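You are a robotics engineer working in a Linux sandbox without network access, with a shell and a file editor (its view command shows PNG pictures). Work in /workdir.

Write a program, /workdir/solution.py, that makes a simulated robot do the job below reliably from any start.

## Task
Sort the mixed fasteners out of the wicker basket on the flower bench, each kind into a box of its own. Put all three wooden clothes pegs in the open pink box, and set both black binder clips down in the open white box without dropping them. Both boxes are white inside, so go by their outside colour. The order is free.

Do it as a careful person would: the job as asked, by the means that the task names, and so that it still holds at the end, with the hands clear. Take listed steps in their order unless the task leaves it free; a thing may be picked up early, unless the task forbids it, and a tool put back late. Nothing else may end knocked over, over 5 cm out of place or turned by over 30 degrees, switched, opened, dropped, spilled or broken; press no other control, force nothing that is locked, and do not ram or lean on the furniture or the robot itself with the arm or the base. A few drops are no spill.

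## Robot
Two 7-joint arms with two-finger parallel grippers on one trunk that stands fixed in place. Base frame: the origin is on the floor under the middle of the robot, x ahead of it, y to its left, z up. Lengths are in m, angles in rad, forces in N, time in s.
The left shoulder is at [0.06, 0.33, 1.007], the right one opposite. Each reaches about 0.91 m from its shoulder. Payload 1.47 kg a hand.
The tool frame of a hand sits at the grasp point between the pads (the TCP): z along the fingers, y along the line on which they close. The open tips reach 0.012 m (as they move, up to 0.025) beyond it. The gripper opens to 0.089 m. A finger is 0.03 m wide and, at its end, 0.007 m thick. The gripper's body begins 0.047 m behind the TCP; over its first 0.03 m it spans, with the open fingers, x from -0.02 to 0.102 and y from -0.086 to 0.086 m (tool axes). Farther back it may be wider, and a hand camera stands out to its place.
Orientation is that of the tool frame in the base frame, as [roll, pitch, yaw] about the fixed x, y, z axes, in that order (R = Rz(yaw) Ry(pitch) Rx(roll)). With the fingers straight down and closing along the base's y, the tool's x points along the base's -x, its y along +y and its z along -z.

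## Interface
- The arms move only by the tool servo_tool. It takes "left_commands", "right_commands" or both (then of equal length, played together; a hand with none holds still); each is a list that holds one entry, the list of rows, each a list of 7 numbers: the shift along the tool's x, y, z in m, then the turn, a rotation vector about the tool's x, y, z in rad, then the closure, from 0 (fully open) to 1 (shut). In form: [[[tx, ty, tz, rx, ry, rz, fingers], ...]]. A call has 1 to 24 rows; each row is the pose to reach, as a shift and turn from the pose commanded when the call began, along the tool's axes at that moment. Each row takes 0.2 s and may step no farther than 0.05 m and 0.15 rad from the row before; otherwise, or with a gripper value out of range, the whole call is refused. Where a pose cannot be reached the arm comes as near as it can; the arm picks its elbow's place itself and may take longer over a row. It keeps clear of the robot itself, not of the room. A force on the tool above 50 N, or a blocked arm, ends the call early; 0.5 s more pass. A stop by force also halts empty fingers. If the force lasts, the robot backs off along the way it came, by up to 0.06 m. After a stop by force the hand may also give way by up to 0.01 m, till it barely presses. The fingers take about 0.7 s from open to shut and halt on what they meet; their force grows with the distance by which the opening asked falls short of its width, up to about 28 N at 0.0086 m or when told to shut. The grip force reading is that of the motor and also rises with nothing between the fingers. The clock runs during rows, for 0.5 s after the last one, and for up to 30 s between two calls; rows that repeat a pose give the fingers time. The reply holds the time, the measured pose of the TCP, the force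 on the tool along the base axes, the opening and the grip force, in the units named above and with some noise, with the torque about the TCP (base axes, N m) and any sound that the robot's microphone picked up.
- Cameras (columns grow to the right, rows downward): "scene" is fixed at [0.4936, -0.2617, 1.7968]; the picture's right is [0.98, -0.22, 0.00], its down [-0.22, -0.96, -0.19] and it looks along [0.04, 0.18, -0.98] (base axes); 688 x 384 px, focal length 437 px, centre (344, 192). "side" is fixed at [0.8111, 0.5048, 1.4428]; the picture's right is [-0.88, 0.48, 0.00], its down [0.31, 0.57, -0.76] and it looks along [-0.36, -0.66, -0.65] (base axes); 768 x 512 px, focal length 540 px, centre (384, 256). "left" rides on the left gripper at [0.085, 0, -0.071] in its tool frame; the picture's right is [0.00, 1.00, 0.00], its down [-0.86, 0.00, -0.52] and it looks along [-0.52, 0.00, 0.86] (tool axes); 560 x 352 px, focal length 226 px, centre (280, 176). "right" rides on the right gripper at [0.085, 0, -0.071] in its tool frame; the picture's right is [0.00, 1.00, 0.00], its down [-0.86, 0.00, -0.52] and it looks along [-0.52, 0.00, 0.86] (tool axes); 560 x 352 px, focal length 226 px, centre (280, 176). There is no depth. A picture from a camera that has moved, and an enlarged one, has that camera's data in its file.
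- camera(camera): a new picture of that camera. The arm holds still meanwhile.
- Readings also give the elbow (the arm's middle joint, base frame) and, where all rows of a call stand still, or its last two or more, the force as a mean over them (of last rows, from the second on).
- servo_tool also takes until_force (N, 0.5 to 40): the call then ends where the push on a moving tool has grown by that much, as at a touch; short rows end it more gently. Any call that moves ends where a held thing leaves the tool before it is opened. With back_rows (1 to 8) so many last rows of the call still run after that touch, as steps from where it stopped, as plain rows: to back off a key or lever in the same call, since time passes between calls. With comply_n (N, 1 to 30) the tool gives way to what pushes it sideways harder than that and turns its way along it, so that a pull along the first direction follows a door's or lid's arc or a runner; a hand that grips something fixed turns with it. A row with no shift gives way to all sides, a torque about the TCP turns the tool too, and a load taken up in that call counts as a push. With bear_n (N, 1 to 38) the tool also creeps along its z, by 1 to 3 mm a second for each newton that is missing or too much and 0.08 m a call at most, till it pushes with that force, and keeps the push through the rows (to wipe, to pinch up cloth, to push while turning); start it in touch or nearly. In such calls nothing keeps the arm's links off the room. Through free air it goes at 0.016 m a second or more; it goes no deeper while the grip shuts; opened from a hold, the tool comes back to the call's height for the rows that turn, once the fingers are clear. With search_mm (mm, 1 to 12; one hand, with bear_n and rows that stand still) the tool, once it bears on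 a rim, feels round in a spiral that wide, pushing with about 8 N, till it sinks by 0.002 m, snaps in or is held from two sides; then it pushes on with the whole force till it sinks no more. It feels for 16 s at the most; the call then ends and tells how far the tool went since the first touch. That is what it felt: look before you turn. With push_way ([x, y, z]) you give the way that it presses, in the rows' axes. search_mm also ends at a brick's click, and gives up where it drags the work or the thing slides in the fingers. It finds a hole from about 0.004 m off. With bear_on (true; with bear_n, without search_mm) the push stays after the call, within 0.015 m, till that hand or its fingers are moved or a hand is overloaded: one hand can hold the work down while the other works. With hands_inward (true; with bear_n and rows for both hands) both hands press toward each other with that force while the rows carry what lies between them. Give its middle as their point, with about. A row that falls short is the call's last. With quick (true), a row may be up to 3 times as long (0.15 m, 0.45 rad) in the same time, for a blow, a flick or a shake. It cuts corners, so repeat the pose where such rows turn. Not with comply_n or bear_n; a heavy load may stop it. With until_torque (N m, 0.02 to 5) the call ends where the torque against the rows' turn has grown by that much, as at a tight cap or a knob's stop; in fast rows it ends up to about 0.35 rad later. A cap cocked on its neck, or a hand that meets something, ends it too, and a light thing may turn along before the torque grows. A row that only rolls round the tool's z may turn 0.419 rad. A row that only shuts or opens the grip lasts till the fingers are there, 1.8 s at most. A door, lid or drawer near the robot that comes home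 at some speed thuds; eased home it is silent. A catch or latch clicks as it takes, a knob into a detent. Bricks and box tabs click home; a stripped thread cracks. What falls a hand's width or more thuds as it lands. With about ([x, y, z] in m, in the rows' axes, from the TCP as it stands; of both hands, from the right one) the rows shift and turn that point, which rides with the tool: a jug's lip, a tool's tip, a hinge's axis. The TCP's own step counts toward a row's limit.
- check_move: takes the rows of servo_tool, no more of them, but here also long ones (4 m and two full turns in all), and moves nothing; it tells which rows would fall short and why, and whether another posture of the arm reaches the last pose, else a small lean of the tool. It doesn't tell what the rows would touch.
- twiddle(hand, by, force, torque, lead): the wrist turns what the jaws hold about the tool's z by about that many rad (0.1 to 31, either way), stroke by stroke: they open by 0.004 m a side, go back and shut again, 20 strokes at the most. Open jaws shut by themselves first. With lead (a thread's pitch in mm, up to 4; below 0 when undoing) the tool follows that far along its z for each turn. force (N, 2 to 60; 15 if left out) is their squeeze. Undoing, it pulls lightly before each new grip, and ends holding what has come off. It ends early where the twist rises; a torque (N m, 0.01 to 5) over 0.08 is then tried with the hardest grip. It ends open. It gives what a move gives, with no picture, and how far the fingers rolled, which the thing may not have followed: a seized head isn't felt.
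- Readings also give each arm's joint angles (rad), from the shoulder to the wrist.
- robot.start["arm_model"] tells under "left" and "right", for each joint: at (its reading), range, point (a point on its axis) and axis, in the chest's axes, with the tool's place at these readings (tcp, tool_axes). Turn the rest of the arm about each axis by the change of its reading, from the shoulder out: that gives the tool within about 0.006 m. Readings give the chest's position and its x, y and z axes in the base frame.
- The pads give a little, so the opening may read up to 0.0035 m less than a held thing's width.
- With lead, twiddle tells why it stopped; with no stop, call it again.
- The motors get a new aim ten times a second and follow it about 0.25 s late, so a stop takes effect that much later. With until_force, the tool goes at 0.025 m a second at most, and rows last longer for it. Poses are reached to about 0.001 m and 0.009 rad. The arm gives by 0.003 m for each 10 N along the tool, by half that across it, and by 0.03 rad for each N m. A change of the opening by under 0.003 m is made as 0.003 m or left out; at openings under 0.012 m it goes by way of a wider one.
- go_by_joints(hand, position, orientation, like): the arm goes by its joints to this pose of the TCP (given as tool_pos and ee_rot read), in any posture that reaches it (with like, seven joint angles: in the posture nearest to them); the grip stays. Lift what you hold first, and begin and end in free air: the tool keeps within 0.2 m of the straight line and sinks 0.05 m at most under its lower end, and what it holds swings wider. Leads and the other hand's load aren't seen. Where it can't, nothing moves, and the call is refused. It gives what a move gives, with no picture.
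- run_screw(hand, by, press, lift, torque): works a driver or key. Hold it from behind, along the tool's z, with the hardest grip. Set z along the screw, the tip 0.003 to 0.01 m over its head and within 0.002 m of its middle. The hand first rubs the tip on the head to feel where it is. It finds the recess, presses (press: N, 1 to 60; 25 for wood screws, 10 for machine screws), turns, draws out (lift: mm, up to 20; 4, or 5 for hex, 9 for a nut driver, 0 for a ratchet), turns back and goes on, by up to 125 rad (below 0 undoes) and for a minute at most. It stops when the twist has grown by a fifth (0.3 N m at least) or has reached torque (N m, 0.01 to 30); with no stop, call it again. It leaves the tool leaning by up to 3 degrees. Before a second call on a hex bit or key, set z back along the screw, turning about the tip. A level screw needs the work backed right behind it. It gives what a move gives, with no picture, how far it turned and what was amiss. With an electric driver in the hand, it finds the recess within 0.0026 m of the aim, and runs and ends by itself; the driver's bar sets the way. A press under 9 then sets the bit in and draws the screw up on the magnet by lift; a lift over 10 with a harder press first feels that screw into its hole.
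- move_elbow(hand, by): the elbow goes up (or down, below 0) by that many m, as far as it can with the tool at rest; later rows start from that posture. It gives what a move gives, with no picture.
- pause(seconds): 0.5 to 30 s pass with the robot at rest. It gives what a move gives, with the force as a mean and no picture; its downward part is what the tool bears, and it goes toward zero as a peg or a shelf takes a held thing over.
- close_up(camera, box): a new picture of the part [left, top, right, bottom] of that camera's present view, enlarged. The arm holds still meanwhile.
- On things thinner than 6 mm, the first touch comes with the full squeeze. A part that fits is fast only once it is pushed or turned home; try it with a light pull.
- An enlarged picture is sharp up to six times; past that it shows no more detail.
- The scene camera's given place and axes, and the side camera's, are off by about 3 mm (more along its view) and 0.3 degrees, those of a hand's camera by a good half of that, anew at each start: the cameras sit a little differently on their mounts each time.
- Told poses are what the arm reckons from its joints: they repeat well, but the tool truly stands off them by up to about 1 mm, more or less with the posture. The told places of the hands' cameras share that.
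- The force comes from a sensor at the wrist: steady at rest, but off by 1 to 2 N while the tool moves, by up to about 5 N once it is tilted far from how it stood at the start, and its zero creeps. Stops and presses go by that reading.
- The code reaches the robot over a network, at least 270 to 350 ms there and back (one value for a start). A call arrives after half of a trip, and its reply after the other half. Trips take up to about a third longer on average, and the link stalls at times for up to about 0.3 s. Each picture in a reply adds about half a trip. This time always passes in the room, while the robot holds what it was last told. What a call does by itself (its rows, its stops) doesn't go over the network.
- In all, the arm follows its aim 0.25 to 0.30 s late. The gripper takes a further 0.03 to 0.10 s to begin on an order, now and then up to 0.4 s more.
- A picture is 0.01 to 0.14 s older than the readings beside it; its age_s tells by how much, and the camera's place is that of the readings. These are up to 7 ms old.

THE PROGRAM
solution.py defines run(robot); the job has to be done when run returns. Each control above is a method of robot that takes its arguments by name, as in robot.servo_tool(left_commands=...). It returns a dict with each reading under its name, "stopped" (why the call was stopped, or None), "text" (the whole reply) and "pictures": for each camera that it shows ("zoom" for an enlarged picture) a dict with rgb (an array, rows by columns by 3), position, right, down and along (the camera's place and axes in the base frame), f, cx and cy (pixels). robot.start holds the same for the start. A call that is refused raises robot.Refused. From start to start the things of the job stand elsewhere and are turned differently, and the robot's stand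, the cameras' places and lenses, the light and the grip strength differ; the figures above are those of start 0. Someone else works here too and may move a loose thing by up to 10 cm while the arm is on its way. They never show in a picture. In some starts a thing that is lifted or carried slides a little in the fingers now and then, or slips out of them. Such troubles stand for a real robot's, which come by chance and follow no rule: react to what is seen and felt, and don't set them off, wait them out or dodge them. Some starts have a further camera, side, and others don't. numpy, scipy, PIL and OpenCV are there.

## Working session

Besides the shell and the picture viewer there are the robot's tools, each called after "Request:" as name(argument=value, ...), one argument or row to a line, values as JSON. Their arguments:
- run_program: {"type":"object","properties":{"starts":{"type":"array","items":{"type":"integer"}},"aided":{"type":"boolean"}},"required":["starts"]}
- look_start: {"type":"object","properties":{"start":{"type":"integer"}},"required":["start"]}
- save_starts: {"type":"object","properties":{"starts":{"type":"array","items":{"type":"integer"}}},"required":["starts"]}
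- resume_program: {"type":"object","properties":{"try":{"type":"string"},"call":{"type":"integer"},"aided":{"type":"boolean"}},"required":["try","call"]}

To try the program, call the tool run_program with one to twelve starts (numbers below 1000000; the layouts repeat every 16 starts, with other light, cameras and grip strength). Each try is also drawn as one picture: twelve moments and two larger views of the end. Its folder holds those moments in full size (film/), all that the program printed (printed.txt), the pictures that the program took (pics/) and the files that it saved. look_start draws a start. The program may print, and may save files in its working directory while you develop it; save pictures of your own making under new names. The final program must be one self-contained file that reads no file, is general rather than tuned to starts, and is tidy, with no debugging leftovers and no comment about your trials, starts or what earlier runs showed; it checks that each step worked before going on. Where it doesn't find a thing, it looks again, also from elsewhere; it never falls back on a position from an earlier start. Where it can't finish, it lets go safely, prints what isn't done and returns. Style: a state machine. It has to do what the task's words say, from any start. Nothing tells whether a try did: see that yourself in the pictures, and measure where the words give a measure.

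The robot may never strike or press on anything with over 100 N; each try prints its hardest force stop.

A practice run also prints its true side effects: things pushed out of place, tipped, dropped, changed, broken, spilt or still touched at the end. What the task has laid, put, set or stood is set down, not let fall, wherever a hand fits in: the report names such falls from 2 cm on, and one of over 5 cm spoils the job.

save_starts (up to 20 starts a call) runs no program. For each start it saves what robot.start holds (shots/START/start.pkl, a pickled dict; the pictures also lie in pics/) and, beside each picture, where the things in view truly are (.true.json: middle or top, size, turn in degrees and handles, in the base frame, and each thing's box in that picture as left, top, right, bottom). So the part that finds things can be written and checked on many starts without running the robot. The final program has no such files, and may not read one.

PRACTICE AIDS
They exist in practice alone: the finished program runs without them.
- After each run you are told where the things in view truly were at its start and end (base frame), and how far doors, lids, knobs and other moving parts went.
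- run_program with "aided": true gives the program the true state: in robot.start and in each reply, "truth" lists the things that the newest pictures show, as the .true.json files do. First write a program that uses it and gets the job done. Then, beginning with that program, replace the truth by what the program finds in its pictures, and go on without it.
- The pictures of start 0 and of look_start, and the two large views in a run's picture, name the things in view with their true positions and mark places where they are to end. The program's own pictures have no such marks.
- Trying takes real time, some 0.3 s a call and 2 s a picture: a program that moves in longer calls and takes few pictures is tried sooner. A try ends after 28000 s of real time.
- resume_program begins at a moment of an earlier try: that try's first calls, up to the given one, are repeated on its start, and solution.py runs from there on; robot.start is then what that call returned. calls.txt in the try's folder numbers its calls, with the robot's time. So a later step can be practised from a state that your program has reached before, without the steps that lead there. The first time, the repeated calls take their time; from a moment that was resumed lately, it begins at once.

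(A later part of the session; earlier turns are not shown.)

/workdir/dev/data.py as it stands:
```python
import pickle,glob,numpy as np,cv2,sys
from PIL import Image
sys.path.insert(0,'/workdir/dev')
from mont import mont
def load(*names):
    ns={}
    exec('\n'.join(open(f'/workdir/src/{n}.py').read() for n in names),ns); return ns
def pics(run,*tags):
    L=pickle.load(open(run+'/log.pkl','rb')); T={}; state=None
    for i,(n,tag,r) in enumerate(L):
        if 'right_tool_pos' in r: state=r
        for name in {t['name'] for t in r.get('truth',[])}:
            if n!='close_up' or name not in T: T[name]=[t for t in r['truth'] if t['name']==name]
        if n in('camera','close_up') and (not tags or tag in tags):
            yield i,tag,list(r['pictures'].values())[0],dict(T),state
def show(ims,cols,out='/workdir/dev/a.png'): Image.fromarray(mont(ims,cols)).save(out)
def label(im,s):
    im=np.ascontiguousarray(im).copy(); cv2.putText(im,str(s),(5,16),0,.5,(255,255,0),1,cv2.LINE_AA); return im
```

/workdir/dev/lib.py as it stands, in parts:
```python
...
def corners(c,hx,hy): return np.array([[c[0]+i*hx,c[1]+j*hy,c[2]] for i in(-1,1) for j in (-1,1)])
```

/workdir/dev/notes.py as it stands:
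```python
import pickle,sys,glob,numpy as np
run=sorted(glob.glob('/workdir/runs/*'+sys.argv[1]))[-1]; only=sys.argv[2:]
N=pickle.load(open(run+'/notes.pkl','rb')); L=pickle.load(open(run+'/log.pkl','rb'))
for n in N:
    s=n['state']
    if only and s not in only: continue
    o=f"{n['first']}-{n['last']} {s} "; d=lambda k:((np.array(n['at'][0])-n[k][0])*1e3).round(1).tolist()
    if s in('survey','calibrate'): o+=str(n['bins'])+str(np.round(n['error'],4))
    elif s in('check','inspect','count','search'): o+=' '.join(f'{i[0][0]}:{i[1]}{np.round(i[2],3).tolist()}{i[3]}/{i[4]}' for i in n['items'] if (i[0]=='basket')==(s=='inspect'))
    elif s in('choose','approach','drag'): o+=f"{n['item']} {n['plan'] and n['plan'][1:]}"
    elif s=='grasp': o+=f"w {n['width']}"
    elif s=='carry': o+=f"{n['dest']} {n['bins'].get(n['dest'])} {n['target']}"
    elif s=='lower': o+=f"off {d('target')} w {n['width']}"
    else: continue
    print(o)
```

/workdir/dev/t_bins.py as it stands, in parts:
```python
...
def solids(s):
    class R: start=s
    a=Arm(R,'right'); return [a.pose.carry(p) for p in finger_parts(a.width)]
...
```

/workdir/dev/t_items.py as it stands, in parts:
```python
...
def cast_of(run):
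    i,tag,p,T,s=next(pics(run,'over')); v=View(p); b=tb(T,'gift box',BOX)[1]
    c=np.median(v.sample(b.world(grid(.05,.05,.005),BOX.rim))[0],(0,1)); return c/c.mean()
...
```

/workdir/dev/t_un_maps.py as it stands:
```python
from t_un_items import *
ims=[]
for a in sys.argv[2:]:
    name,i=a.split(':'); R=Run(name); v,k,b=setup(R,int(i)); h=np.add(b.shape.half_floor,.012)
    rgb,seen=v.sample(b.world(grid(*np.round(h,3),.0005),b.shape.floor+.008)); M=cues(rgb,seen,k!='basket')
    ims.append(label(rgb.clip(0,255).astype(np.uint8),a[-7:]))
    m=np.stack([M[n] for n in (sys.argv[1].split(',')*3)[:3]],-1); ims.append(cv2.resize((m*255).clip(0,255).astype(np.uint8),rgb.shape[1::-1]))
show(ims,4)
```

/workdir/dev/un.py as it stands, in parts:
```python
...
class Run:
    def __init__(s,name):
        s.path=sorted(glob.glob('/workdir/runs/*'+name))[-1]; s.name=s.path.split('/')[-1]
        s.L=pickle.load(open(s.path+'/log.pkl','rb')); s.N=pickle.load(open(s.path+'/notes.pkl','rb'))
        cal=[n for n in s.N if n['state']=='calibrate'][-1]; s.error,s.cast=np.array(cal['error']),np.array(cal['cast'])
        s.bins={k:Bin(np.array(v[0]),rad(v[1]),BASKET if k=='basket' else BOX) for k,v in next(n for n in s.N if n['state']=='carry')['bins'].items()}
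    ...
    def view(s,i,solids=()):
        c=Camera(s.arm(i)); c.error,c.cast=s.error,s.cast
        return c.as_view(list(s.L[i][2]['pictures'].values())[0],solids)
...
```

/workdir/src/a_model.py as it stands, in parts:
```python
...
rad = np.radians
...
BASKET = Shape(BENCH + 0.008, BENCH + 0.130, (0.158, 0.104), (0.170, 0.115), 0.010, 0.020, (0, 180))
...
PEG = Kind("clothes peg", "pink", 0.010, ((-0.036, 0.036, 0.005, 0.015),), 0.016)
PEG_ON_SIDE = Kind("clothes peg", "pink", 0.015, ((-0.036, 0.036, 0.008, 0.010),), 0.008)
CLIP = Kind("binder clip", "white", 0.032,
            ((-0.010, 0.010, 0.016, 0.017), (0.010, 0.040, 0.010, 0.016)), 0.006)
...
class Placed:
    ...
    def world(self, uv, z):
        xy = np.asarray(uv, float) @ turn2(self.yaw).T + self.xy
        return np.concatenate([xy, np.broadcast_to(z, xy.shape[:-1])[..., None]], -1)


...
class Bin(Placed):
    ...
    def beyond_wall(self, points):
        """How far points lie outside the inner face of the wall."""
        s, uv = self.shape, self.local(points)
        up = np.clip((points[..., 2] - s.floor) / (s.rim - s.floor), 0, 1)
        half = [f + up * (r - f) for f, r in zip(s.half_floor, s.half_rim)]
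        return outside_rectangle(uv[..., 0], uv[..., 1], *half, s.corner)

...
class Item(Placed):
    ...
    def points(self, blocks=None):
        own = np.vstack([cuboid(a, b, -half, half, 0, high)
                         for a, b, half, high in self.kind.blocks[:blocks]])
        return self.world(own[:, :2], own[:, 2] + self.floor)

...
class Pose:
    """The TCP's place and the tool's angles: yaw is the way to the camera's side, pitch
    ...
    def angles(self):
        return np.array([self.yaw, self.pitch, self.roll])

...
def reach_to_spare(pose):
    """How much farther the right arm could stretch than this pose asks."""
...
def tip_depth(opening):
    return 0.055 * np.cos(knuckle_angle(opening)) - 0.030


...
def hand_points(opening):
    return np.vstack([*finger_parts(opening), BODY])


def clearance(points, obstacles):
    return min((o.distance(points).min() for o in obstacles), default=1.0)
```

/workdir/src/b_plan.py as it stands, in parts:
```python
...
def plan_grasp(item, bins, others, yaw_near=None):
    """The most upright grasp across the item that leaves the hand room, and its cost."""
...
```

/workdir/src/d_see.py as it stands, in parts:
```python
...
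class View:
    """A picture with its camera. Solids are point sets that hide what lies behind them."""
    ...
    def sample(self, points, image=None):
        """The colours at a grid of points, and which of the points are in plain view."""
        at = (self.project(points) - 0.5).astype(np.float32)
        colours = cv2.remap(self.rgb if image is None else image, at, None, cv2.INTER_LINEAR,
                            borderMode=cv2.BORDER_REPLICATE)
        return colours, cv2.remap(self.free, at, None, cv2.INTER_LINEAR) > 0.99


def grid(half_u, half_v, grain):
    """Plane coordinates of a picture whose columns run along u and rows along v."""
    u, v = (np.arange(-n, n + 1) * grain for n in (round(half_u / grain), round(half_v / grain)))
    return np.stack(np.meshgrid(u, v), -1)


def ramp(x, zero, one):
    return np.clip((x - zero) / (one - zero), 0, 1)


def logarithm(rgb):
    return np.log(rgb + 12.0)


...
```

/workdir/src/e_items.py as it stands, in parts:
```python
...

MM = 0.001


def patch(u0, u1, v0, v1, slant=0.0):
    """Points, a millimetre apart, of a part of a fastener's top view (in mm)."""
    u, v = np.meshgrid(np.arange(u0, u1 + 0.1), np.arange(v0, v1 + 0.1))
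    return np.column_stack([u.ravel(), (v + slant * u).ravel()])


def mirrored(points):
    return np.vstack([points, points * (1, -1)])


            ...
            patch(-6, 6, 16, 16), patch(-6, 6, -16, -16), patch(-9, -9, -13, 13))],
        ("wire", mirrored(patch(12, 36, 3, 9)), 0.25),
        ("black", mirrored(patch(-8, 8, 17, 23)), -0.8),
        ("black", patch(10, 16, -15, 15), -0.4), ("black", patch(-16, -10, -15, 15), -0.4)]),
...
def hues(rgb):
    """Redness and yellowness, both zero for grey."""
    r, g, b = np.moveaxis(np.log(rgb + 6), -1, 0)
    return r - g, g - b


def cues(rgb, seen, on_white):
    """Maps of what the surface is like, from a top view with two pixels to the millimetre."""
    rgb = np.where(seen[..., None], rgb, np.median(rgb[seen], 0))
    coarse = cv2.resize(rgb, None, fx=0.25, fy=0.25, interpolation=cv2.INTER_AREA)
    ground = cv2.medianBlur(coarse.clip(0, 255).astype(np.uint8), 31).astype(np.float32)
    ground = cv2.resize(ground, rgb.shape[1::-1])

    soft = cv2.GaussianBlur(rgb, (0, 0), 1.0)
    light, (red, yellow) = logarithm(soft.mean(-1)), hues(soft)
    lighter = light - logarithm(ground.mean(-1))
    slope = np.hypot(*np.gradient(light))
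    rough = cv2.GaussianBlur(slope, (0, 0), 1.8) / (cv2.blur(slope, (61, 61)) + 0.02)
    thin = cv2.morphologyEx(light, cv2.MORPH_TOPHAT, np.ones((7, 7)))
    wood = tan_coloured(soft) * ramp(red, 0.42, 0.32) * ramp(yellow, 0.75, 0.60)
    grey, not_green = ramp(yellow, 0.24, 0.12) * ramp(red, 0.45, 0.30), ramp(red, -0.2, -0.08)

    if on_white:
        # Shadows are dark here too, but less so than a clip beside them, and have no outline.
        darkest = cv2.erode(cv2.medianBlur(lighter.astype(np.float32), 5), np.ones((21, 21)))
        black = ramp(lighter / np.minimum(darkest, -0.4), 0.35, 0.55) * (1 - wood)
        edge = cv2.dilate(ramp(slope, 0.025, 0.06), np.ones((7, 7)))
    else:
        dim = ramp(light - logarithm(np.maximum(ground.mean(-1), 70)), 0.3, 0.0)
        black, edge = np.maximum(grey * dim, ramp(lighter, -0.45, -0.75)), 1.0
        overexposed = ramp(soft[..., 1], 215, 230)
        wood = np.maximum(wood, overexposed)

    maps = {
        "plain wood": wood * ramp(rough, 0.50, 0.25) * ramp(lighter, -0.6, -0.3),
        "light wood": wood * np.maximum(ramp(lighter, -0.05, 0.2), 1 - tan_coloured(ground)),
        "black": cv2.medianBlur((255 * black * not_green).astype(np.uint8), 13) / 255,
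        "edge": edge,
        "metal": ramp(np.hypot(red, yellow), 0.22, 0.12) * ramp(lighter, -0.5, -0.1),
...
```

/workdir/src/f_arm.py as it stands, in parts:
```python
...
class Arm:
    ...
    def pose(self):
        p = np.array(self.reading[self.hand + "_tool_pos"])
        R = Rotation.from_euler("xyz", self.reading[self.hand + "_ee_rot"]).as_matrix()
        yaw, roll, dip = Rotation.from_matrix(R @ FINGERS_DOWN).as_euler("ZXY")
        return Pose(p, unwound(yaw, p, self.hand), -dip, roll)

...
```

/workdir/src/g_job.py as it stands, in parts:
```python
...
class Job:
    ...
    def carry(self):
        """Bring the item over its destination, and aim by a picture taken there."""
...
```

View /workdir/dev/a.png

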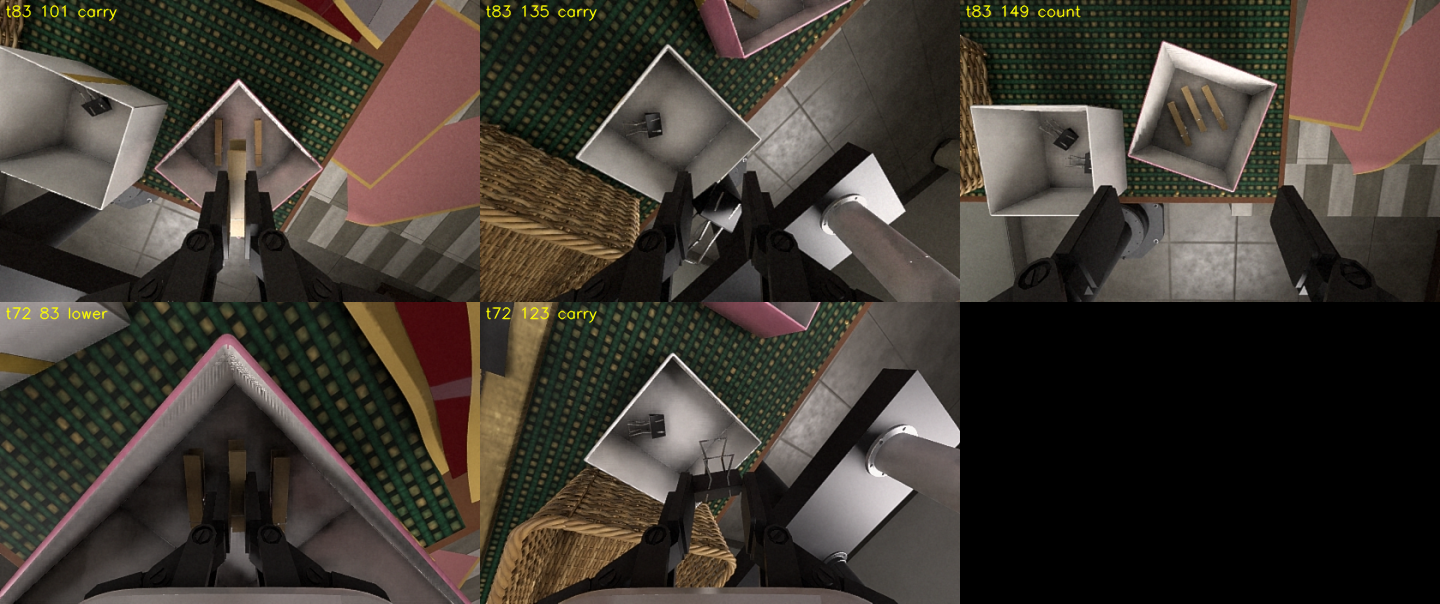

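```bash
cd /workdir/dev; cat t_un_items.py; python3 - <<'E'
from un import *
R=Run('017_start83')
im=R.L[135][2]['pictures']['right']['rgb'][180:330,210:350]
a=cv2.resize(((im/255.)**.6*255).astype(np.uint8),None,fx=4,fy=4,interpolation=cv2.INTER_CUBIC)
ims=[a]
for n,i in (('017_start83',150),('017_start83',153),('017_start83',128)):
    im=list(R.L[i][2]['pictures'].values())[0]['rgb']; k=600/im.shape[0]
    ims.append(cv2.resize(((im/255.)**.6*255).astype(np.uint8),None,fx=k,fy=k,interpolation=cv2.INTER_CUBIC)[:,:700])
show([ims[0],ims[2],ims[3]],3)
E
```

```text
"""Detector scores on the container zooms of unaided runs."""
from un import *
from multiprocessing import Pool
cv2.setNumThreads(1)
NAME={PEG:'P',PEG_ON_SIDE:'V',CLIP:'C'}
def setup(R,i):
    v=R.view(i); k=min(R.bins,key=lambda k:np.linalg.norm(R.bins[k].xy-v.position[:2])); n=R.note(i)
    b=find_again(R.view(i-1),Bin(np.array(n['bins'][k][0]),rad(n['bins'][k][1]),R.bins[k].shape)); return v,k,b and b.bin
def one(a):
    name,only=a; R=Run(name); out=[]
    for i in R.calls('close_up','check','inspect','count'):
        v=R.view(i); k=min(R.bins,key=lambda k:np.linalg.norm(R.bins[k].xy-v.position[:2]))
        if k not in only: continue
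        v,k,b=setup(R,i)
        if b is None: out.append((name[-2:],i,k,None)); continue
        F=[f for f in find_items(v,b,np.add(b.shape.half_floor,.012),b.shape.floor,k,.5) if b.beyond_wall(f.points(blocks=1)).max()<.005]
        out.append((name[-2:],i,k,[(NAME[f.kind],round(float(f.score),2),round(np.degrees(f.yaw))) for f in F]))
    return out
if __name__=='__main__':
    names=[(p.split('/')[-1],sys.argv[1]) for a in sys.argv[2:] for p in sorted(glob.glob('/workdir/runs/'+a+'*'))]
    with Pool(2) as p: O=p.map(one,names)
    for o in O: print(o[0][0],' | '.join(f"{i}{k[0]} "+(' '.join(f'{a}{s}'+(f'@{y}' if k=='white' else '') for a,s,y in F) if F is not None else 'NOFIT') for _,i,k,F in o))
```

View /workdir/dev/a.png

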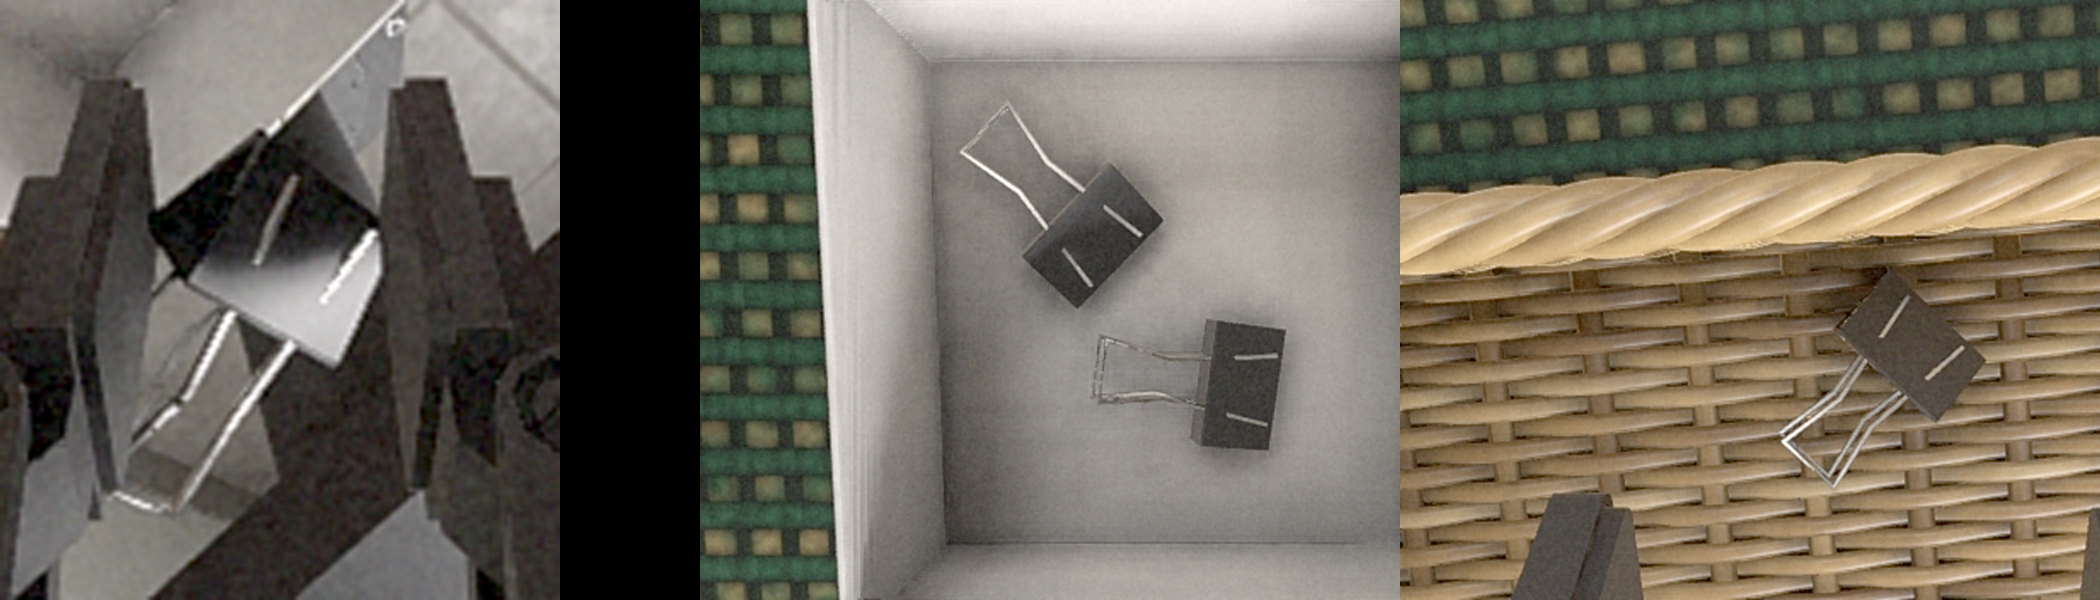

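```bash
cd /workdir/dev; cat t_items.py; cat t_maps.py; cat data.py; python3 t_un_maps.py black,wire,wire 017_start83:125 017_start83:113
```

```text
from t_bins import *
from multiprocessing import Pool
cv2.setNumThreads(1)
def cast_of(run):
    i,tag,p,T,s=next(pics(run,'over')); v=View(p); b=tb(T,'gift box',BOX)[1]
    c=np.median(v.sample(b.world(grid(.05,.05,.005),BOX.rim))[0],(0,1)); return c/c.mean()
def truth(T):
    out=[]
    for t in T['clothes peg']+T['binder clip']:
        xy,yaw=np.array(t['centre'][:2]),rad(t['yaw'])+np.pi
        kind=CLIP if t['name']=='binder clip' else PEG_ON_SIDE if 45<t['tilt']<135 else PEG
        if kind is CLIP: xy=xy-.016*np.array([np.cos(yaw),np.sin(yaw)])
        if t['centre'][2]<.79: out.append(Item(xy,yaw,kind,0,''))
    return out
NAME={PEG:'P',PEG_ON_SIDE:'V',CLIP:'C'}
def one(a):
    run,(i,tag,p,T,s),cast=a
    B=tb(T,'wicker basket',BASKET)[0]; boxes=tb(T,'gift box',BOX); sol=solids(s)
    mid=View(p).position+0; v=View(p,sol,0,cast)
    d=v.axes[2]+v.axes[0]*(280-v.centre[0])/v.f+v.axes[1]*(p['rgb'].shape[0]/2-v.centre[1])/v.f; mid=(mid+d*(.755-mid[2])/d[2])[:2]
    if tag in('basketz','hoverz') : area,half,floor=B,BASKET.half_floor,BASKET.floor
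    elif tag=='afterz': area,half,floor=min(boxes,key=lambda b:np.linalg.norm(b.xy-mid)),(.066,.066),BOX.floor
    else:
        area,half,floor=Placed(mid,0),(.11,.17),BENCH
        for b in boxes+[B]:
            h=rim_outline(b.shape)[0]; c=cuboid(-h[0],h[0],-h[1],h[1],BENCH,b.shape.rim); sol.append(b.world(c[:,:2],c[:,2]))
        v=View(p,sol,0,cast)
    t0=time.time(); F=find_items(v,area,half,floor,'white' if tag=='afterz' else '',.4); F=[f for f in F if (on_runner(v,f) and outside_rectangle(*area.local(f.xy),*half)<-.03 if tag=='benchz' else area.beyond_wall(f.points(1)).max()<.009)]; dt=time.time()-t0
    res=[]; used=set()
    for t in truth(T):
        if outside_rectangle(*area.local(t.xy),*half)>0: continue
        vis=v.sample(t.world(t.local(t.points())[None],floor+.012))[1].mean()
        m=[f for f in F if f.kind.box==t.kind.box and np.linalg.norm(f.xy-t.xy)<.012]
        if m:
            f=m[0]; used.add(id(f)); res.append((NAME[t.kind],NAME[f.kind],f.score,*(t.local(f.xy)*1e3),np.degrees(wrap(f.yaw-t.yaw,2*np.pi if t.kind is CLIP else np.pi)),vis))
        elif vis>.9: res.append((NAME[t.kind],'-',0,0,0,0,vis))
    res+=[('-',NAME[f.kind],f.score,*(f.xy*1e3),0,1) for f in F if id(f) not in used]
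    return [(run[-11:],i,tag)+r for r in res],dt
if __name__=='__main__':
    jobs=[]
    for run in sorted(glob.glob('/workdir/runs/01[012]_*')):
        c=cast_of(run); P=list(pics(run,*sys.argv[1:]))
        jobs+=[(run,p,c) for p in P]
    with Pool(2) as pool: R=pool.map(one,jobs)
    print(len(jobs),'time',np.mean([r[1] for r in R])); R=sum([r[0] for r in R],[])
    for k in 'PVC':
        g=[r for r in R if r[3]==k and r[4]==k and r[-1]>.9]
        if g: print(k,len(g),'score pct',np.percentile([r[5] for r in g],[0,5,25,50]).round(2),'err mean',np.mean([r[6:8] for r in g],0).round(1),'p95',np.percentile(np.abs([r[6:9] for r in g]),95,axis=0).round(1),'| false',sorted([round(float(r[5]),2) for r in R if r[3]=='-' and r[4]==k])[::-1][:8])
    bad=[r for r in R if r[-1]>.9 and ((r[3]!='-' and (r[3]!=r[4] or r[5]<.5 or abs(r[8])>12)) or (r[3]=='-' and r[5]>(.5 if r[4]=='V' else .35)))]
    print(len(bad))
    for r in sorted(bad,key=lambda r:-r[5] if r[3]=='-' else r[5]-1)[:16:1]: print(*r[:5],*np.round(r[5:9],2))
from t_items import *
ims=[]
for a in sys.argv[2:]:
    run,idx=a.split(':'); run=glob.glob('/workdir/runs/*'+run)[-1]
    i,tag,p,T,s=[x for x in pics(run) if x[0]==int(idx)][0]
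    v=View(p,solids(s),0,cast_of(run))
    d=v.axes[2]+v.axes[0]*(280-v.centre[0])/v.f+v.axes[1]*(p['rgb'].shape[0]/2-v.centre[1])/v.f; mid=(v.position+d*(.755-v.position[2])/d[2])[:2]
    rgb,seen=v.sample(Placed(mid,-np.pi/2).world(grid(.09,.07,.0005),.76)); M=cues(rgb,seen,False)
    ims.append(label(rgb.clip(0,255).astype(np.uint8),a))
    m=np.stack([M[n] for n in (sys.argv[1].split(',')*3)[:3]],-1)
    ims.append(cv2.resize((m*255).clip(0,255).astype(np.uint8),rgb.shape[1::-1]))
show(ims,4)
import pickle,glob,numpy as np,cv2,sys
from PIL import Image
sys.path.insert(0,'/workdir/dev')
from mont import mont
def load(*names):
    ns={}
    exec('\n'.join(open(f'/workdir/src/{n}.py').read() for n in names),ns); return ns
def pics(run,*tags):
    L=pickle.load(open(run+'/log.pkl','rb')); T={}; state=None
    for i,(n,tag,r) in enumerate(L):
        if 'right_tool_pos' in r: state=r
        for name in {t['name'] for t in r.get('truth',[])}:
            if n!='close_up' or name not in T: T[name]=[t for t in r['truth'] if t['name']==name]
        if n in('camera','close_up') and (not tags or tag in tags):
            yield i,tag,list(r['pictures'].values())[0],dict(T),state
def show(ims,cols,out='/workdir/dev/a.png'): Image.fromarray(mont(ims,cols)).save(out)
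def label(im,s):
    im=np.ascontiguousarray(im).copy(); cv2.putText(im,str(s),(5,16),0,.5,(255,255,0),1,cv2.LINE_AA); return im
```

View /workdir/dev/a.png

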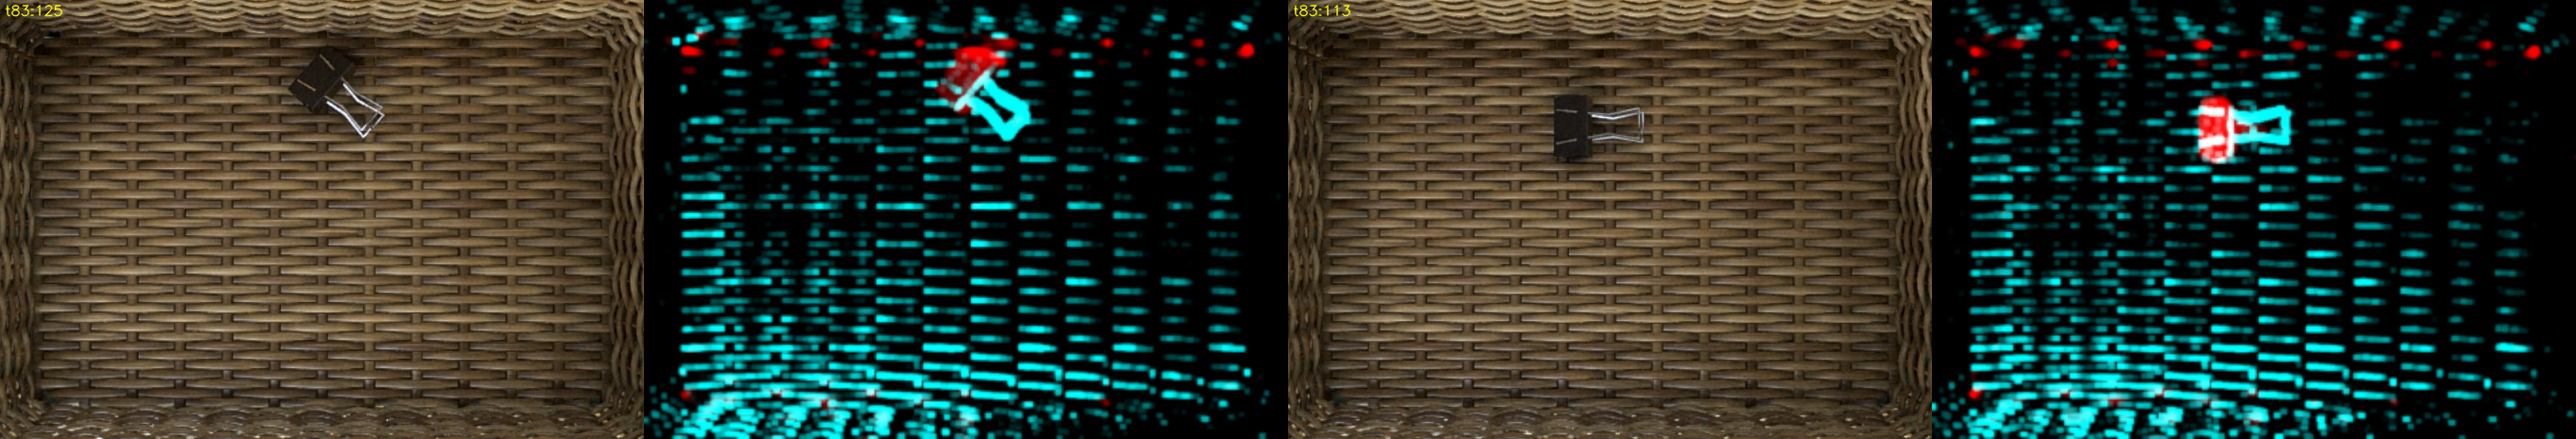

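```bash
cd /workdir/dev; cat t_plan.py; python3 - <<'E'
from un import *
import itertools
B=Bin(np.array([.58,.05]),rad(90),BASKET)
it=Item(np.array([.6284,.0336]),rad(87),CLIP,BASKET.floor,'basket')
for pitch in (-10,-5,0,5,10,15):
    o=[]
    for roll in (-6,-9,-12,-15):
        tip=np.array([0,0,tip_depth(.032)]); P=Pose(tip,rad(87),rad(pitch),rad(roll)); R=P.R
        op=.041; corners=np.array([(x,y,0) for x in(-.016,.016) for y in(-op/2-.007,op/2+.007)]); lift=.001-(corners@R[2]).min()
        aside=(lift-.0085)*np.tan(rad(roll)); under=Placed(it.xy,rad(87)).world([.01*R[2,0],-aside],it.floor+lift)
        P=Pose(under-R@tip,rad(87),rad(pitch),rad(roll))
        o.append(f"r{roll} wall {clearance(P.carry(hand_points(op)),[B])*1e3:5.1f} reach {reach_to_spare(P)*1e3:4.0f} lift {lift*1e3:4.1f}")
    print(pitch,' | '.join(o))
E
for s in 72 75; do python3 notes.py 017_start$s inspect choose grasp | grep -A4 -B1 'w 0.0$'; done
```

```text
exec(open('src/a_model.py').read()+open('src/b_plan.py').read()+open('src/c_arm.py').read())
import time,sys
sys.path.insert(0,'dev')
from truth import things
for s in (0,5,6):
    T=things(s)
    B=[Bin(np.array(t['centre'][:2]),rad(t['yaw']),BASKET if 'basket' in t['name'] else BOX) for t in T if 'basket' in t['name'] or 'box' in t['name']]
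    items=[]
    for t in T:
        if t['name'] in('clothes peg','binder clip'):
            k=PEG if 'peg' in t['name'] else CLIP
            items.append(Item(np.array(t['centre'][:2])-(0,.016*(k is CLIP)),np.pi/2,k,BASKET.floor,'basket'))
    ins={'pink':[],'white':[]}
    for i in items:
        t0=time.time(); g,c=plan_grasp(i,B,[o for o in items if o is not i]); t1=time.time()
        if g is None: print(s,i.kind.name,i.xy,None); continue
        box=B[0 if i.kind is PEG else 1]; key=i.kind.box
        q=plan_set_down(g,i.kind.width,box,B,ins[key],len(ins[key])+1<WANTED[key]); t2=time.time()
        P=q.carry(g.held_points()); 
        ctr=q.carry((np.array([*i.xy,i.floor+.007])-i.points()[0]) @ replace(g.pose,roll=0).R+g.held_points()[0])
        print(s,i.kind.name,i.xy,np.degrees(g.pose.angles).round(),g.opening,round(c,2),clearance(g.pose.carry(hand_points(g.opening)),B).round(4),'|',np.degrees(q.angles).round(),((ctr[:2]-box.xy)@turn2(q.yaw)).round(3),clearance(q.carry(hand_points(i.kind.width+RELEASE)),B).round(4),round(clearance(np.vstack([P,q.carry(hand_points(i.kind.width+RELEASE))]),ins[key]),4),round(t1-t0,1),round(t2-t1,1))
        ins[key].append(Item(ctr[:2],q.yaw+i.yaw-g.pose.yaw,i.kind,BOX.floor,key))
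print(len(hand_points(.02)))
-10 r-6 wall  -1.9 reach   35 lift  6.6 | r-9 wall   2.9 reach   46 lift  8.0 | r-12 wall   7.9 reach   56 lift  9.4 | r-15 wall  13.2 reach   67 lift 10.8
-5 r-6 wall  -1.5 reach   50 lift  5.3 | r-9 wall   3.2 reach   60 lift  6.7 | r-12 wall   8.2 reach   71 lift  8.1 | r-15 wall  13.5 reach   82 lift  9.5
0 r-6 wall  -1.3 reach   63 lift  3.9 | r-9 wall   3.4 reach   74 lift  5.3 | r-12 wall   8.4 reach   85 lift  6.7 | r-15 wall  13.7 reach   95 lift  8.1
5 r-6 wall  -0.7 reach   77 lift  5.3 | r-9 wall   4.1 reach   87 lift  6.7 | r-12 wall   9.2 reach   98 lift  8.1 | r-15 wall  14.6 reach  109 lift  9.5
10 r-6 wall  -0.2 reach   89 lift  6.6 | r-9 wall   4.7 reach  100 lift  8.0 | r-12 wall   9.9 reach  110 lift  9.4 | r-15 wall  15.2 reach  121 lift 10.8
15 r-6 wall   0.3 reach  100 lift  8.0 | r-9 wall   5.0 reach  110 lift  9.4 | r-12 wall  10.0 reach  121 lift 10.8 | r-15 wall  15.2 reach  131 lift 12.1
59-58 choose ('basket', 'C', [0.4818, -0.0035], 90, 0.75) ([90.2, 0.0, 0.0], np.float64(0.044))
62-66 grasp w 0.0
67-69 inspect b:P[0.537, 0.009]90/0.94 b:C[0.53, 0.08]88/0.81 b:C[0.433, 0.008]106/0.71
70-69 choose ('basket', 'P', [0.5366, 0.0093], 90, 0.94) ([90.1, 5.0, -12.0], np.float64(0.022))
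73-77 grasp w 0.01
89-91 inspect b:C[0.53, 0.08]87/0.78 b:C[0.432, 0.008]106/0.7
57-56 choose ('basket', 'C', [0.5312, -0.0028], 90, 0.79) ([90.0, 0.0, 0.0], np.float64(0.044))
60-64 grasp w 0.0
65-67 inspect b:P[0.586, 0.01]90/0.95 b:C[0.491, 0.075]101/0.82 b:C[0.58, 0.08]88/0.76
68-67 choose ('basket', 'C', [0.4911, 0.0752], 101, 0.82) ([100.7, 15.0, 6.0], np.float64(0.044))
71-75 grasp w 0.0323
87-89 inspect b:P[0.585, 0.01]89/0.91 b:C[0.58, 0.08]88/0.77
```

```bash
cd /workdir/dev; python3 - <<'E'
from un import *
import os
for r in sorted(glob.glob('/workdir/runs/01[3-7]*')):
    if not os.path.exists(r+'/notes.pkl'): continue
    N=pickle.load(open(r+'/notes.pkl','rb')); prev=None; first=None
    for n in N:
        if n['state']=='inspect':
            b=n['bins']['basket']; B=Bin(np.array(b[0]),rad(b[1]),BASKET)
            cur=[i for i in n['items'] if i[0]=='basket']
            if prev is not None:
                for i in cur:
                    if all(np.linalg.norm(np.subtract(i[2],p[2]))>.012 for p in prev):
                        it=Item(np.array(i[2]),rad(i[3]),{'C':CLIP,'P':PEG,'V':PEG_ON_SIDE}[i[1]],BASKET.floor,'basket')
                        g,c=plan_grasp(it,[B],[])
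                        print(r[-11:],n['first'],i[1],(np.subtract(i[2],b[0])*1e3).round(),i[3],i[4],'wall',round(-B.beyond_wall(it.points()).max()*1e3),g and np.degrees(g.pose.angles[1:]).round(),round(c,1))
            prev=cur
E
```

```text
013_start50 121 C [ 43. -73.] -40 0.78 wall 24 [20.  0.] 0.5
014_start49 47 P [ 6. 77.] -96 0.96 wall 45 [15.  0.] 0.1
014_start49 157 C [ -1. -30.] 90 0.82 wall 87 [15.  0.] 0.1
015_start49 23 P [ 64. 112.] -111 0.88 wall 11 [25. -6.] 2.8
015_start57 43 P [-6. 64.] 90 0.91 wall 58 [15.  0.] 0.1
015_start58 43 P [16. 52.] -98 0.88 wall 70 [15.  0.] 0.1
015_start60 43 P [16. 45.] -101 0.88 wall 76 [15.  0.] 0.1
015_start61 23 P [-76.  86.] 126 0.87 wall 3 [35.  0.] 2.1
016_start70 78 C [-30. 114.] 74 0.66 wall 2 [25.  6.] 1.9
017_start72 67 C [-49. -91.] 106 0.71 wall 35 [10.  9.] 2.5
017_start74 21 P [77. 88.] -112 0.91 wall 10 [30. -6.] 6.2
017_start75 65 C [-40. -24.] 101 0.82 wall 47 [15.  6.] 0.8
017_start83 45 P [18. 64.] -99 0.88 wall 57 [15.  0.] 0.1
017_start83 123 C [84.  7.] 175 0.4 wall 8 [15. -3.] 2.3
```

```bash
cd /workdir/dev; cat > t_feat.py <<'E'
"""Feature maps around given clips: run:idx:x:y"""
from t_un_items import *
import t_items as TI
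def crop(a):
    name,i,x,y=a.split(':'); i=int(i)
    if name[:3] in('010','011','012'):
        run=glob.glob('/workdir/runs/*'+name)[-1]; _,tag,p,T,s=[q for q in TI.pics(run) if q[0]==i][0]; v=View(p,TI.solids(s),0,TI.cast_of(run))
        if x=='c': x,y=T['binder clip'][int(y)]['centre'][:2]
    else: v=Run(name).view(i)
    return v.sample(Placed(np.array([float(x),float(y)]),-np.pi/2).world(grid(.06,.06,.0005),.758))
def feats(rgb,seen):
    rgb = np.where(seen[..., None], rgb, np.median(rgb[seen], 0))
    coarse = cv2.resize(rgb, None, fx=0.25, fy=0.25, interpolation=cv2.INTER_AREA)
    ground = cv2.resize(cv2.medianBlur(coarse.clip(0, 255).astype(np.uint8), 31).astype(np.float32), rgb.shape[1::-1])
    soft = cv2.GaussianBlur(rgb, (0, 0), 1.0)
    light, (red, yellow) = logarithm(soft.mean(-1)), hues(soft)
    lighter = light - logarithm(ground.mean(-1)); gr,gy=hues(ground)
    opened=cv2.morphologyEx(light,cv2.MORPH_OPEN,np.ones((5,5)))
    dip=cv2.morphologyEx(opened,cv2.MORPH_BLACKHAT,np.ones((11,11)))
    slope=np.hypot(*np.gradient(opened))
    M=cues(rgb,seen,False); up=lambda m:cv2.resize(m,rgb.shape[1::-1])
    return [ramp(yellow/gy,1,0),ramp(lighter,0,-1),ramp(cv2.GaussianBlur(slope,(0,0),2)/(cv2.blur(slope,(61,61))+.005),1,0),ramp(cv2.GaussianBlur(dip,(0,0),2),.15,0),up(M['black']),up(M['wire'])]
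if __name__=='__main__':
    ims=[]
    for a in sys.argv[1:]:
        rgb,seen=crop(a); ims.append(label(((rgb.clip(0,255)/255)**.7*255).astype(np.uint8),a[:15]))
        ims+=[np.repeat((f*255).clip(0,255).astype(np.uint8)[...,None],3,-1) for f in feats(rgb,seen)]
    show(ims,7)
E
python3 t_items.py basketz hoverz | tail -20
```

```text
P 183 score pct [0.53 0.84 0.9  0.92] err mean [-0.3 -0.1] p95 [4.7 5.  1.9] | false [0.56, 0.53, 0.52, 0.52, 0.49, 0.46, 0.46, 0.43]
V 20 score pct [0.74 0.84 0.86 0.9 ] err mean [-0.8 -0.8] p95 [3.9 7.  5.3] | false [0.43, 0.41, 0.41, 0.4, 0.4, 0.4, 0.39, 0.39]
C 155 score pct [0.38 0.44 0.64 0.72] err mean [2.2 0.5] p95 [5.5 5.  3.7] | false [0.25, 0.24, 0.24, 0.23, 0.22, 0.17, 0.16]
19
012_start43 124 basketz C C 0.38 2.85 0.25 -2.38
012_start43 85 basketz C C 0.4 2.73 0.58 -3.65
012_start43 103 basketz C C 0.41 2.9 -0.22 -2.5
012_start43 67 basketz C C 0.41 3.11 -0.3 -2.35
012_start43 82 basketz C C 0.41 2.94 0.19 -3.68
012_start43 100 basketz C C 0.42 3.11 -0.62 -0.7
012_start43 121 basketz C C 0.42 2.44 -0.34 -1.54
012_start40 70 hoverz C C 0.44 5.25 -2.11 8.57
012_start40 118 hoverz C C 0.44 4.81 1.48 -4.25
012_start40 136 hoverz - P 0.56 473.79 49.15 0.0
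012_start41 56 hoverz - P 0.53 525.0 17.0 0.0
012_start41 25 hoverz - P 0.52 568.36 5.5 0.0
012_start41 72 hoverz - P 0.52 581.63 -3.93 0.0
012_start41 56 hoverz C C 0.49 5.4 2.7 -1.04
012_start40 118 hoverz - P 0.49 515.16 109.91 0.0
012_start40 25 hoverz - P 0.46 532.58 23.69 0.0
```

```bash
cd /workdir/dev; python3 t_feat.py 017_start83:125:0.66:0.065 017_start83:128:0.66:0.065 012_start43:124:c:0 012_start43:124:c:1 012_start40:70:c:0 012_start40:118:c:1 012_start41:56:c:0
```

```text
(no output)
```

View /workdir/dev/a.png

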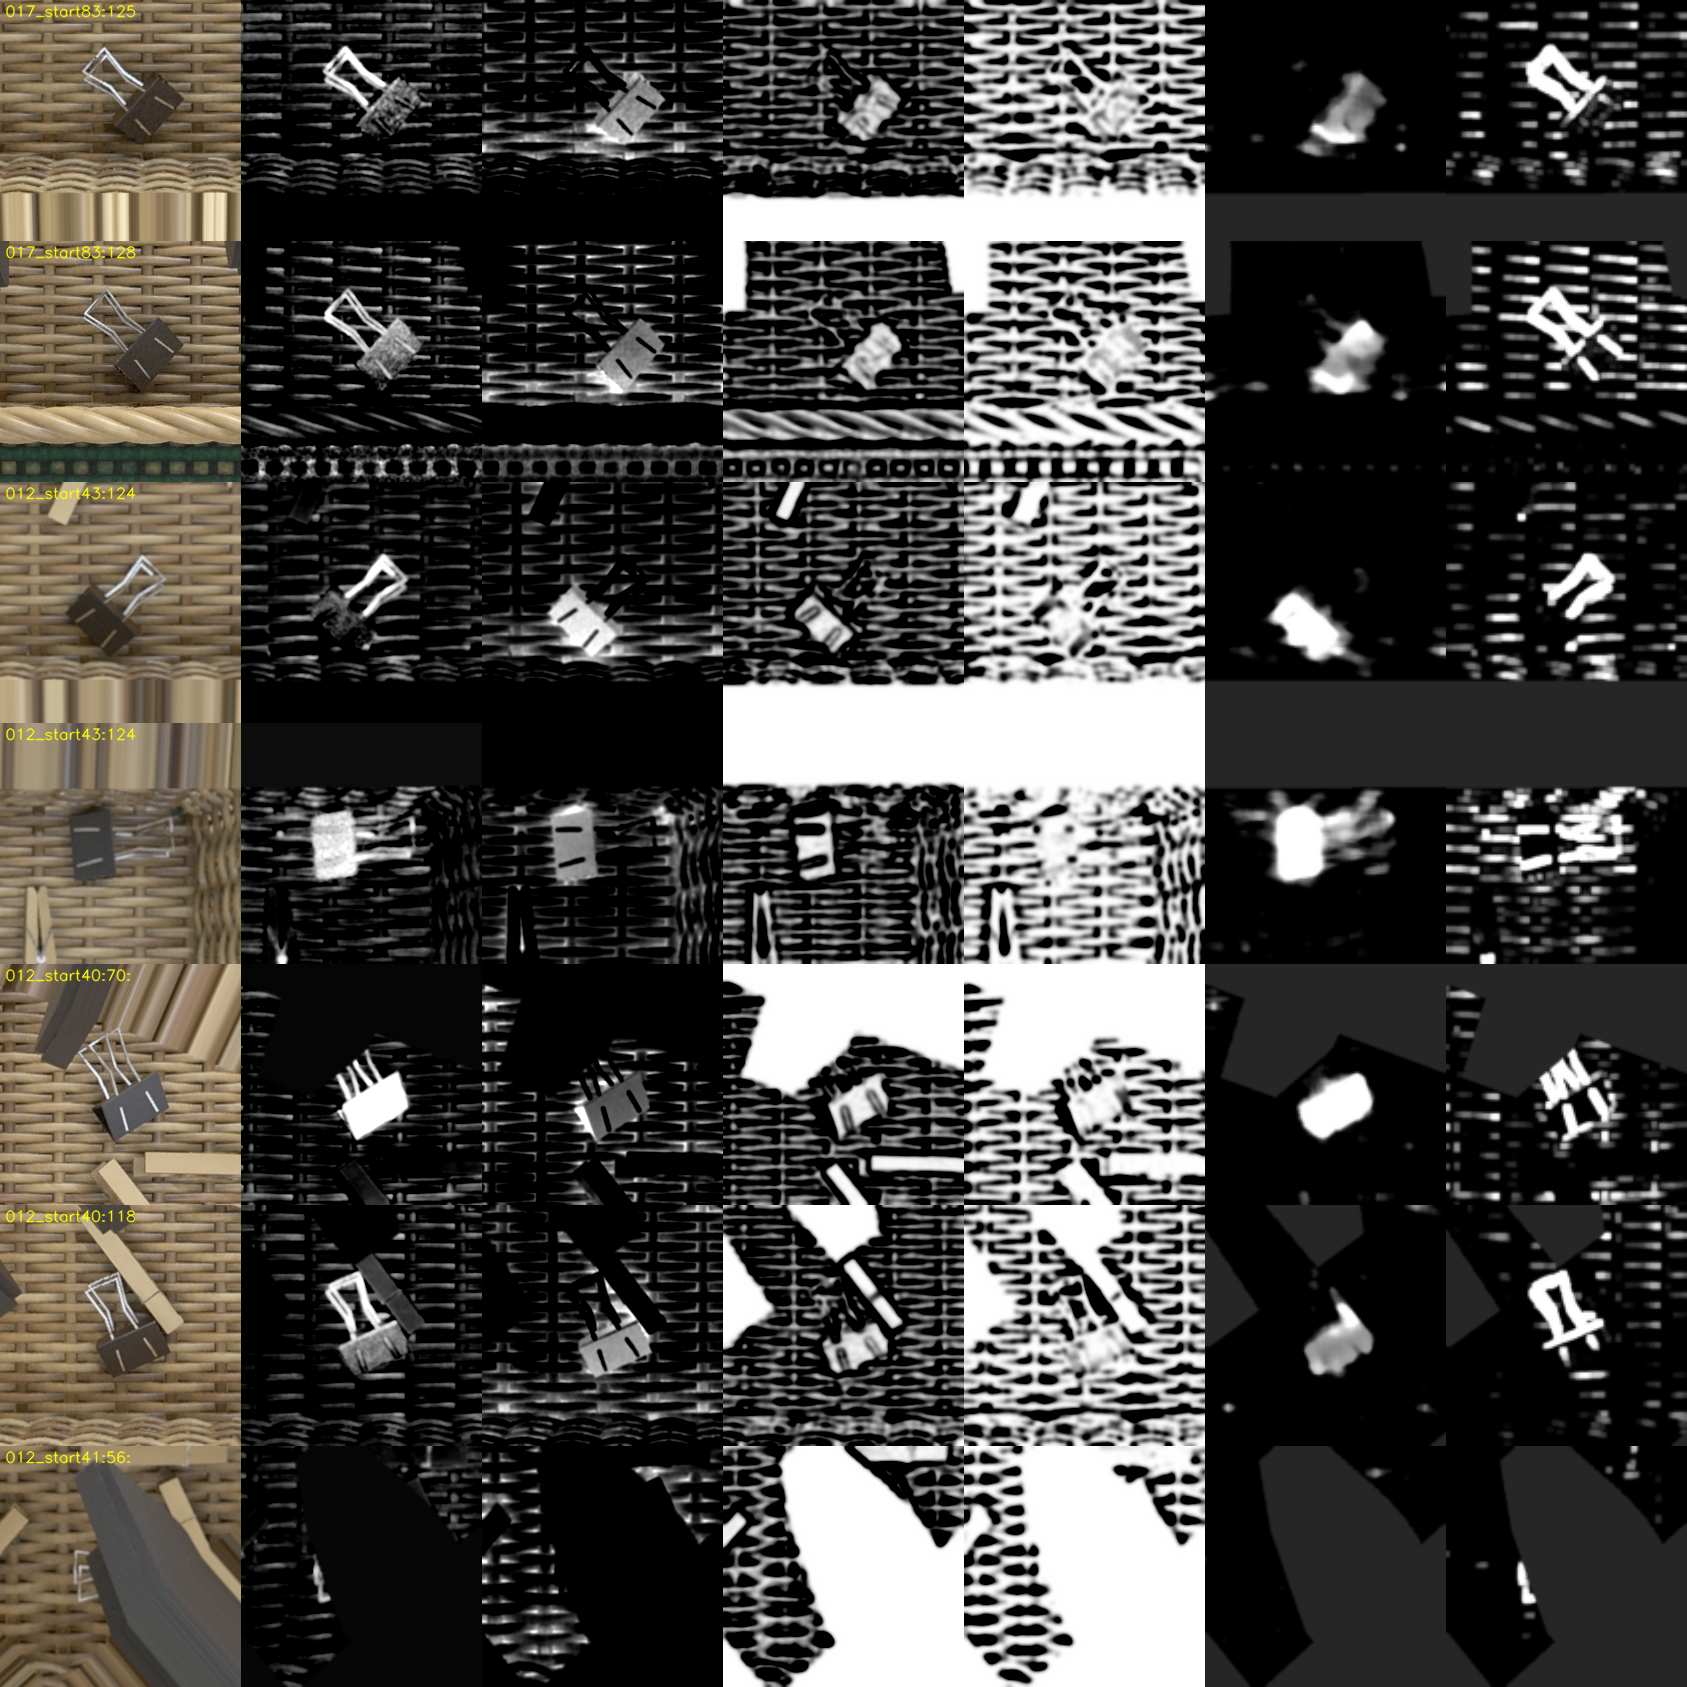

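```bash
cd /workdir; cp src/e_items.py /tmp/e_old.py; python3 - <<'E'
p='src/e_items.py'; s=open(p).read()
s=s.replace('''        ("wire", mirrored(patch(12, 36, 3, 9)), 0.25),
''','''        *[("wire", patch(12, 38, 2, 6, 0.08) * (1, side), 0.15) for side in (-1, 1)],
''')
s=s.replace('''    slope = np.hypot(*np.gradient(light))
    rough = cv2.GaussianBlur(slope, (0, 0), 1.8) / (cv2.blur(slope, (61, 61)) + 0.02)
    thin = cv2.morphologyEx(light, cv2.MORPH_TOPHAT, np.ones((7, 7)))
''','''    slope = np.hypot(*np.gradient(light))
    thin = cv2.morphologyEx(light, cv2.MORPH_TOPHAT, np.ones((7, 7)))
    usual = cv2.blur(slope, (61, 61)) + 0.02
    rough = cv2.GaussianBlur(slope, (0, 0), 1.8) / usual
    woven = cv2.GaussianBlur(np.hypot(*np.gradient(light - thin)), (0, 0), 1.5) / usual
''')
s=s.replace('''        black, edge = np.maximum(grey * dim, ramp(lighter, -0.45, -0.75)), 1.0
''','''        black = np.maximum(grey * dim, ramp(lighter, -0.15, -0.40)) * ramp(woven, W0, W1)
        edge = 1.0
''')
s=s.replace("MM = 0.001\n","MM = 0.001\nW0,W1=map(float,__import__('os').environ.get('W','0.3,0.15').split(','))\n")
open(p,'w').write(s)
E
cd dev; sed -i 's/^    return \[ramp(yellow.*$/    return [up(M["black"]),up(M["wire"])]/; s/show(ims,7)/show(ims,6)/' t_feat.py
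W=0.3,0.15 python3 t_feat.py 017_start83:125:0.66:0.065 017_start83:128:0.66:0.065 012_start43:124:c:0 012_start43:124:c:1 012_start40:70:c:0 012_start40:118:c:1 017_start83:116:0.63:0.04  012_start41:25:c:0; W=0.3,0.15 python3 t_items.py basketz hoverz benchz| grep -v ' - P '
```

```text
122 time 5.590991606477831
P 186 score pct [0.53 0.84 0.9  0.92] err mean [-0.3 -0.2] p95 [4.6 4.9 1.9] | false [0.56, 0.53, 0.52, 0.52, 0.49, 0.46, 0.46, 0.43]
V 24 score pct [0.71 0.74 0.85 0.89] err mean [-0.4 -1. ] p95 [3.8 6.9 5.3] | false [0.43, 0.41, 0.41, 0.4, 0.4, 0.4, 0.39, 0.39]
C 157 score pct [0.39 0.61 0.71 0.81] err mean [1.7 0.3] p95 [4.1 5.  3.2] | false []
12
012_start41 158 benchz C - 0 0 0 0
012_start41 69 basketz C C 0.39 0.03 2.94 3.43
/010_start6 64 basketz C C 0.4 2.72 -2.18 5.7
```

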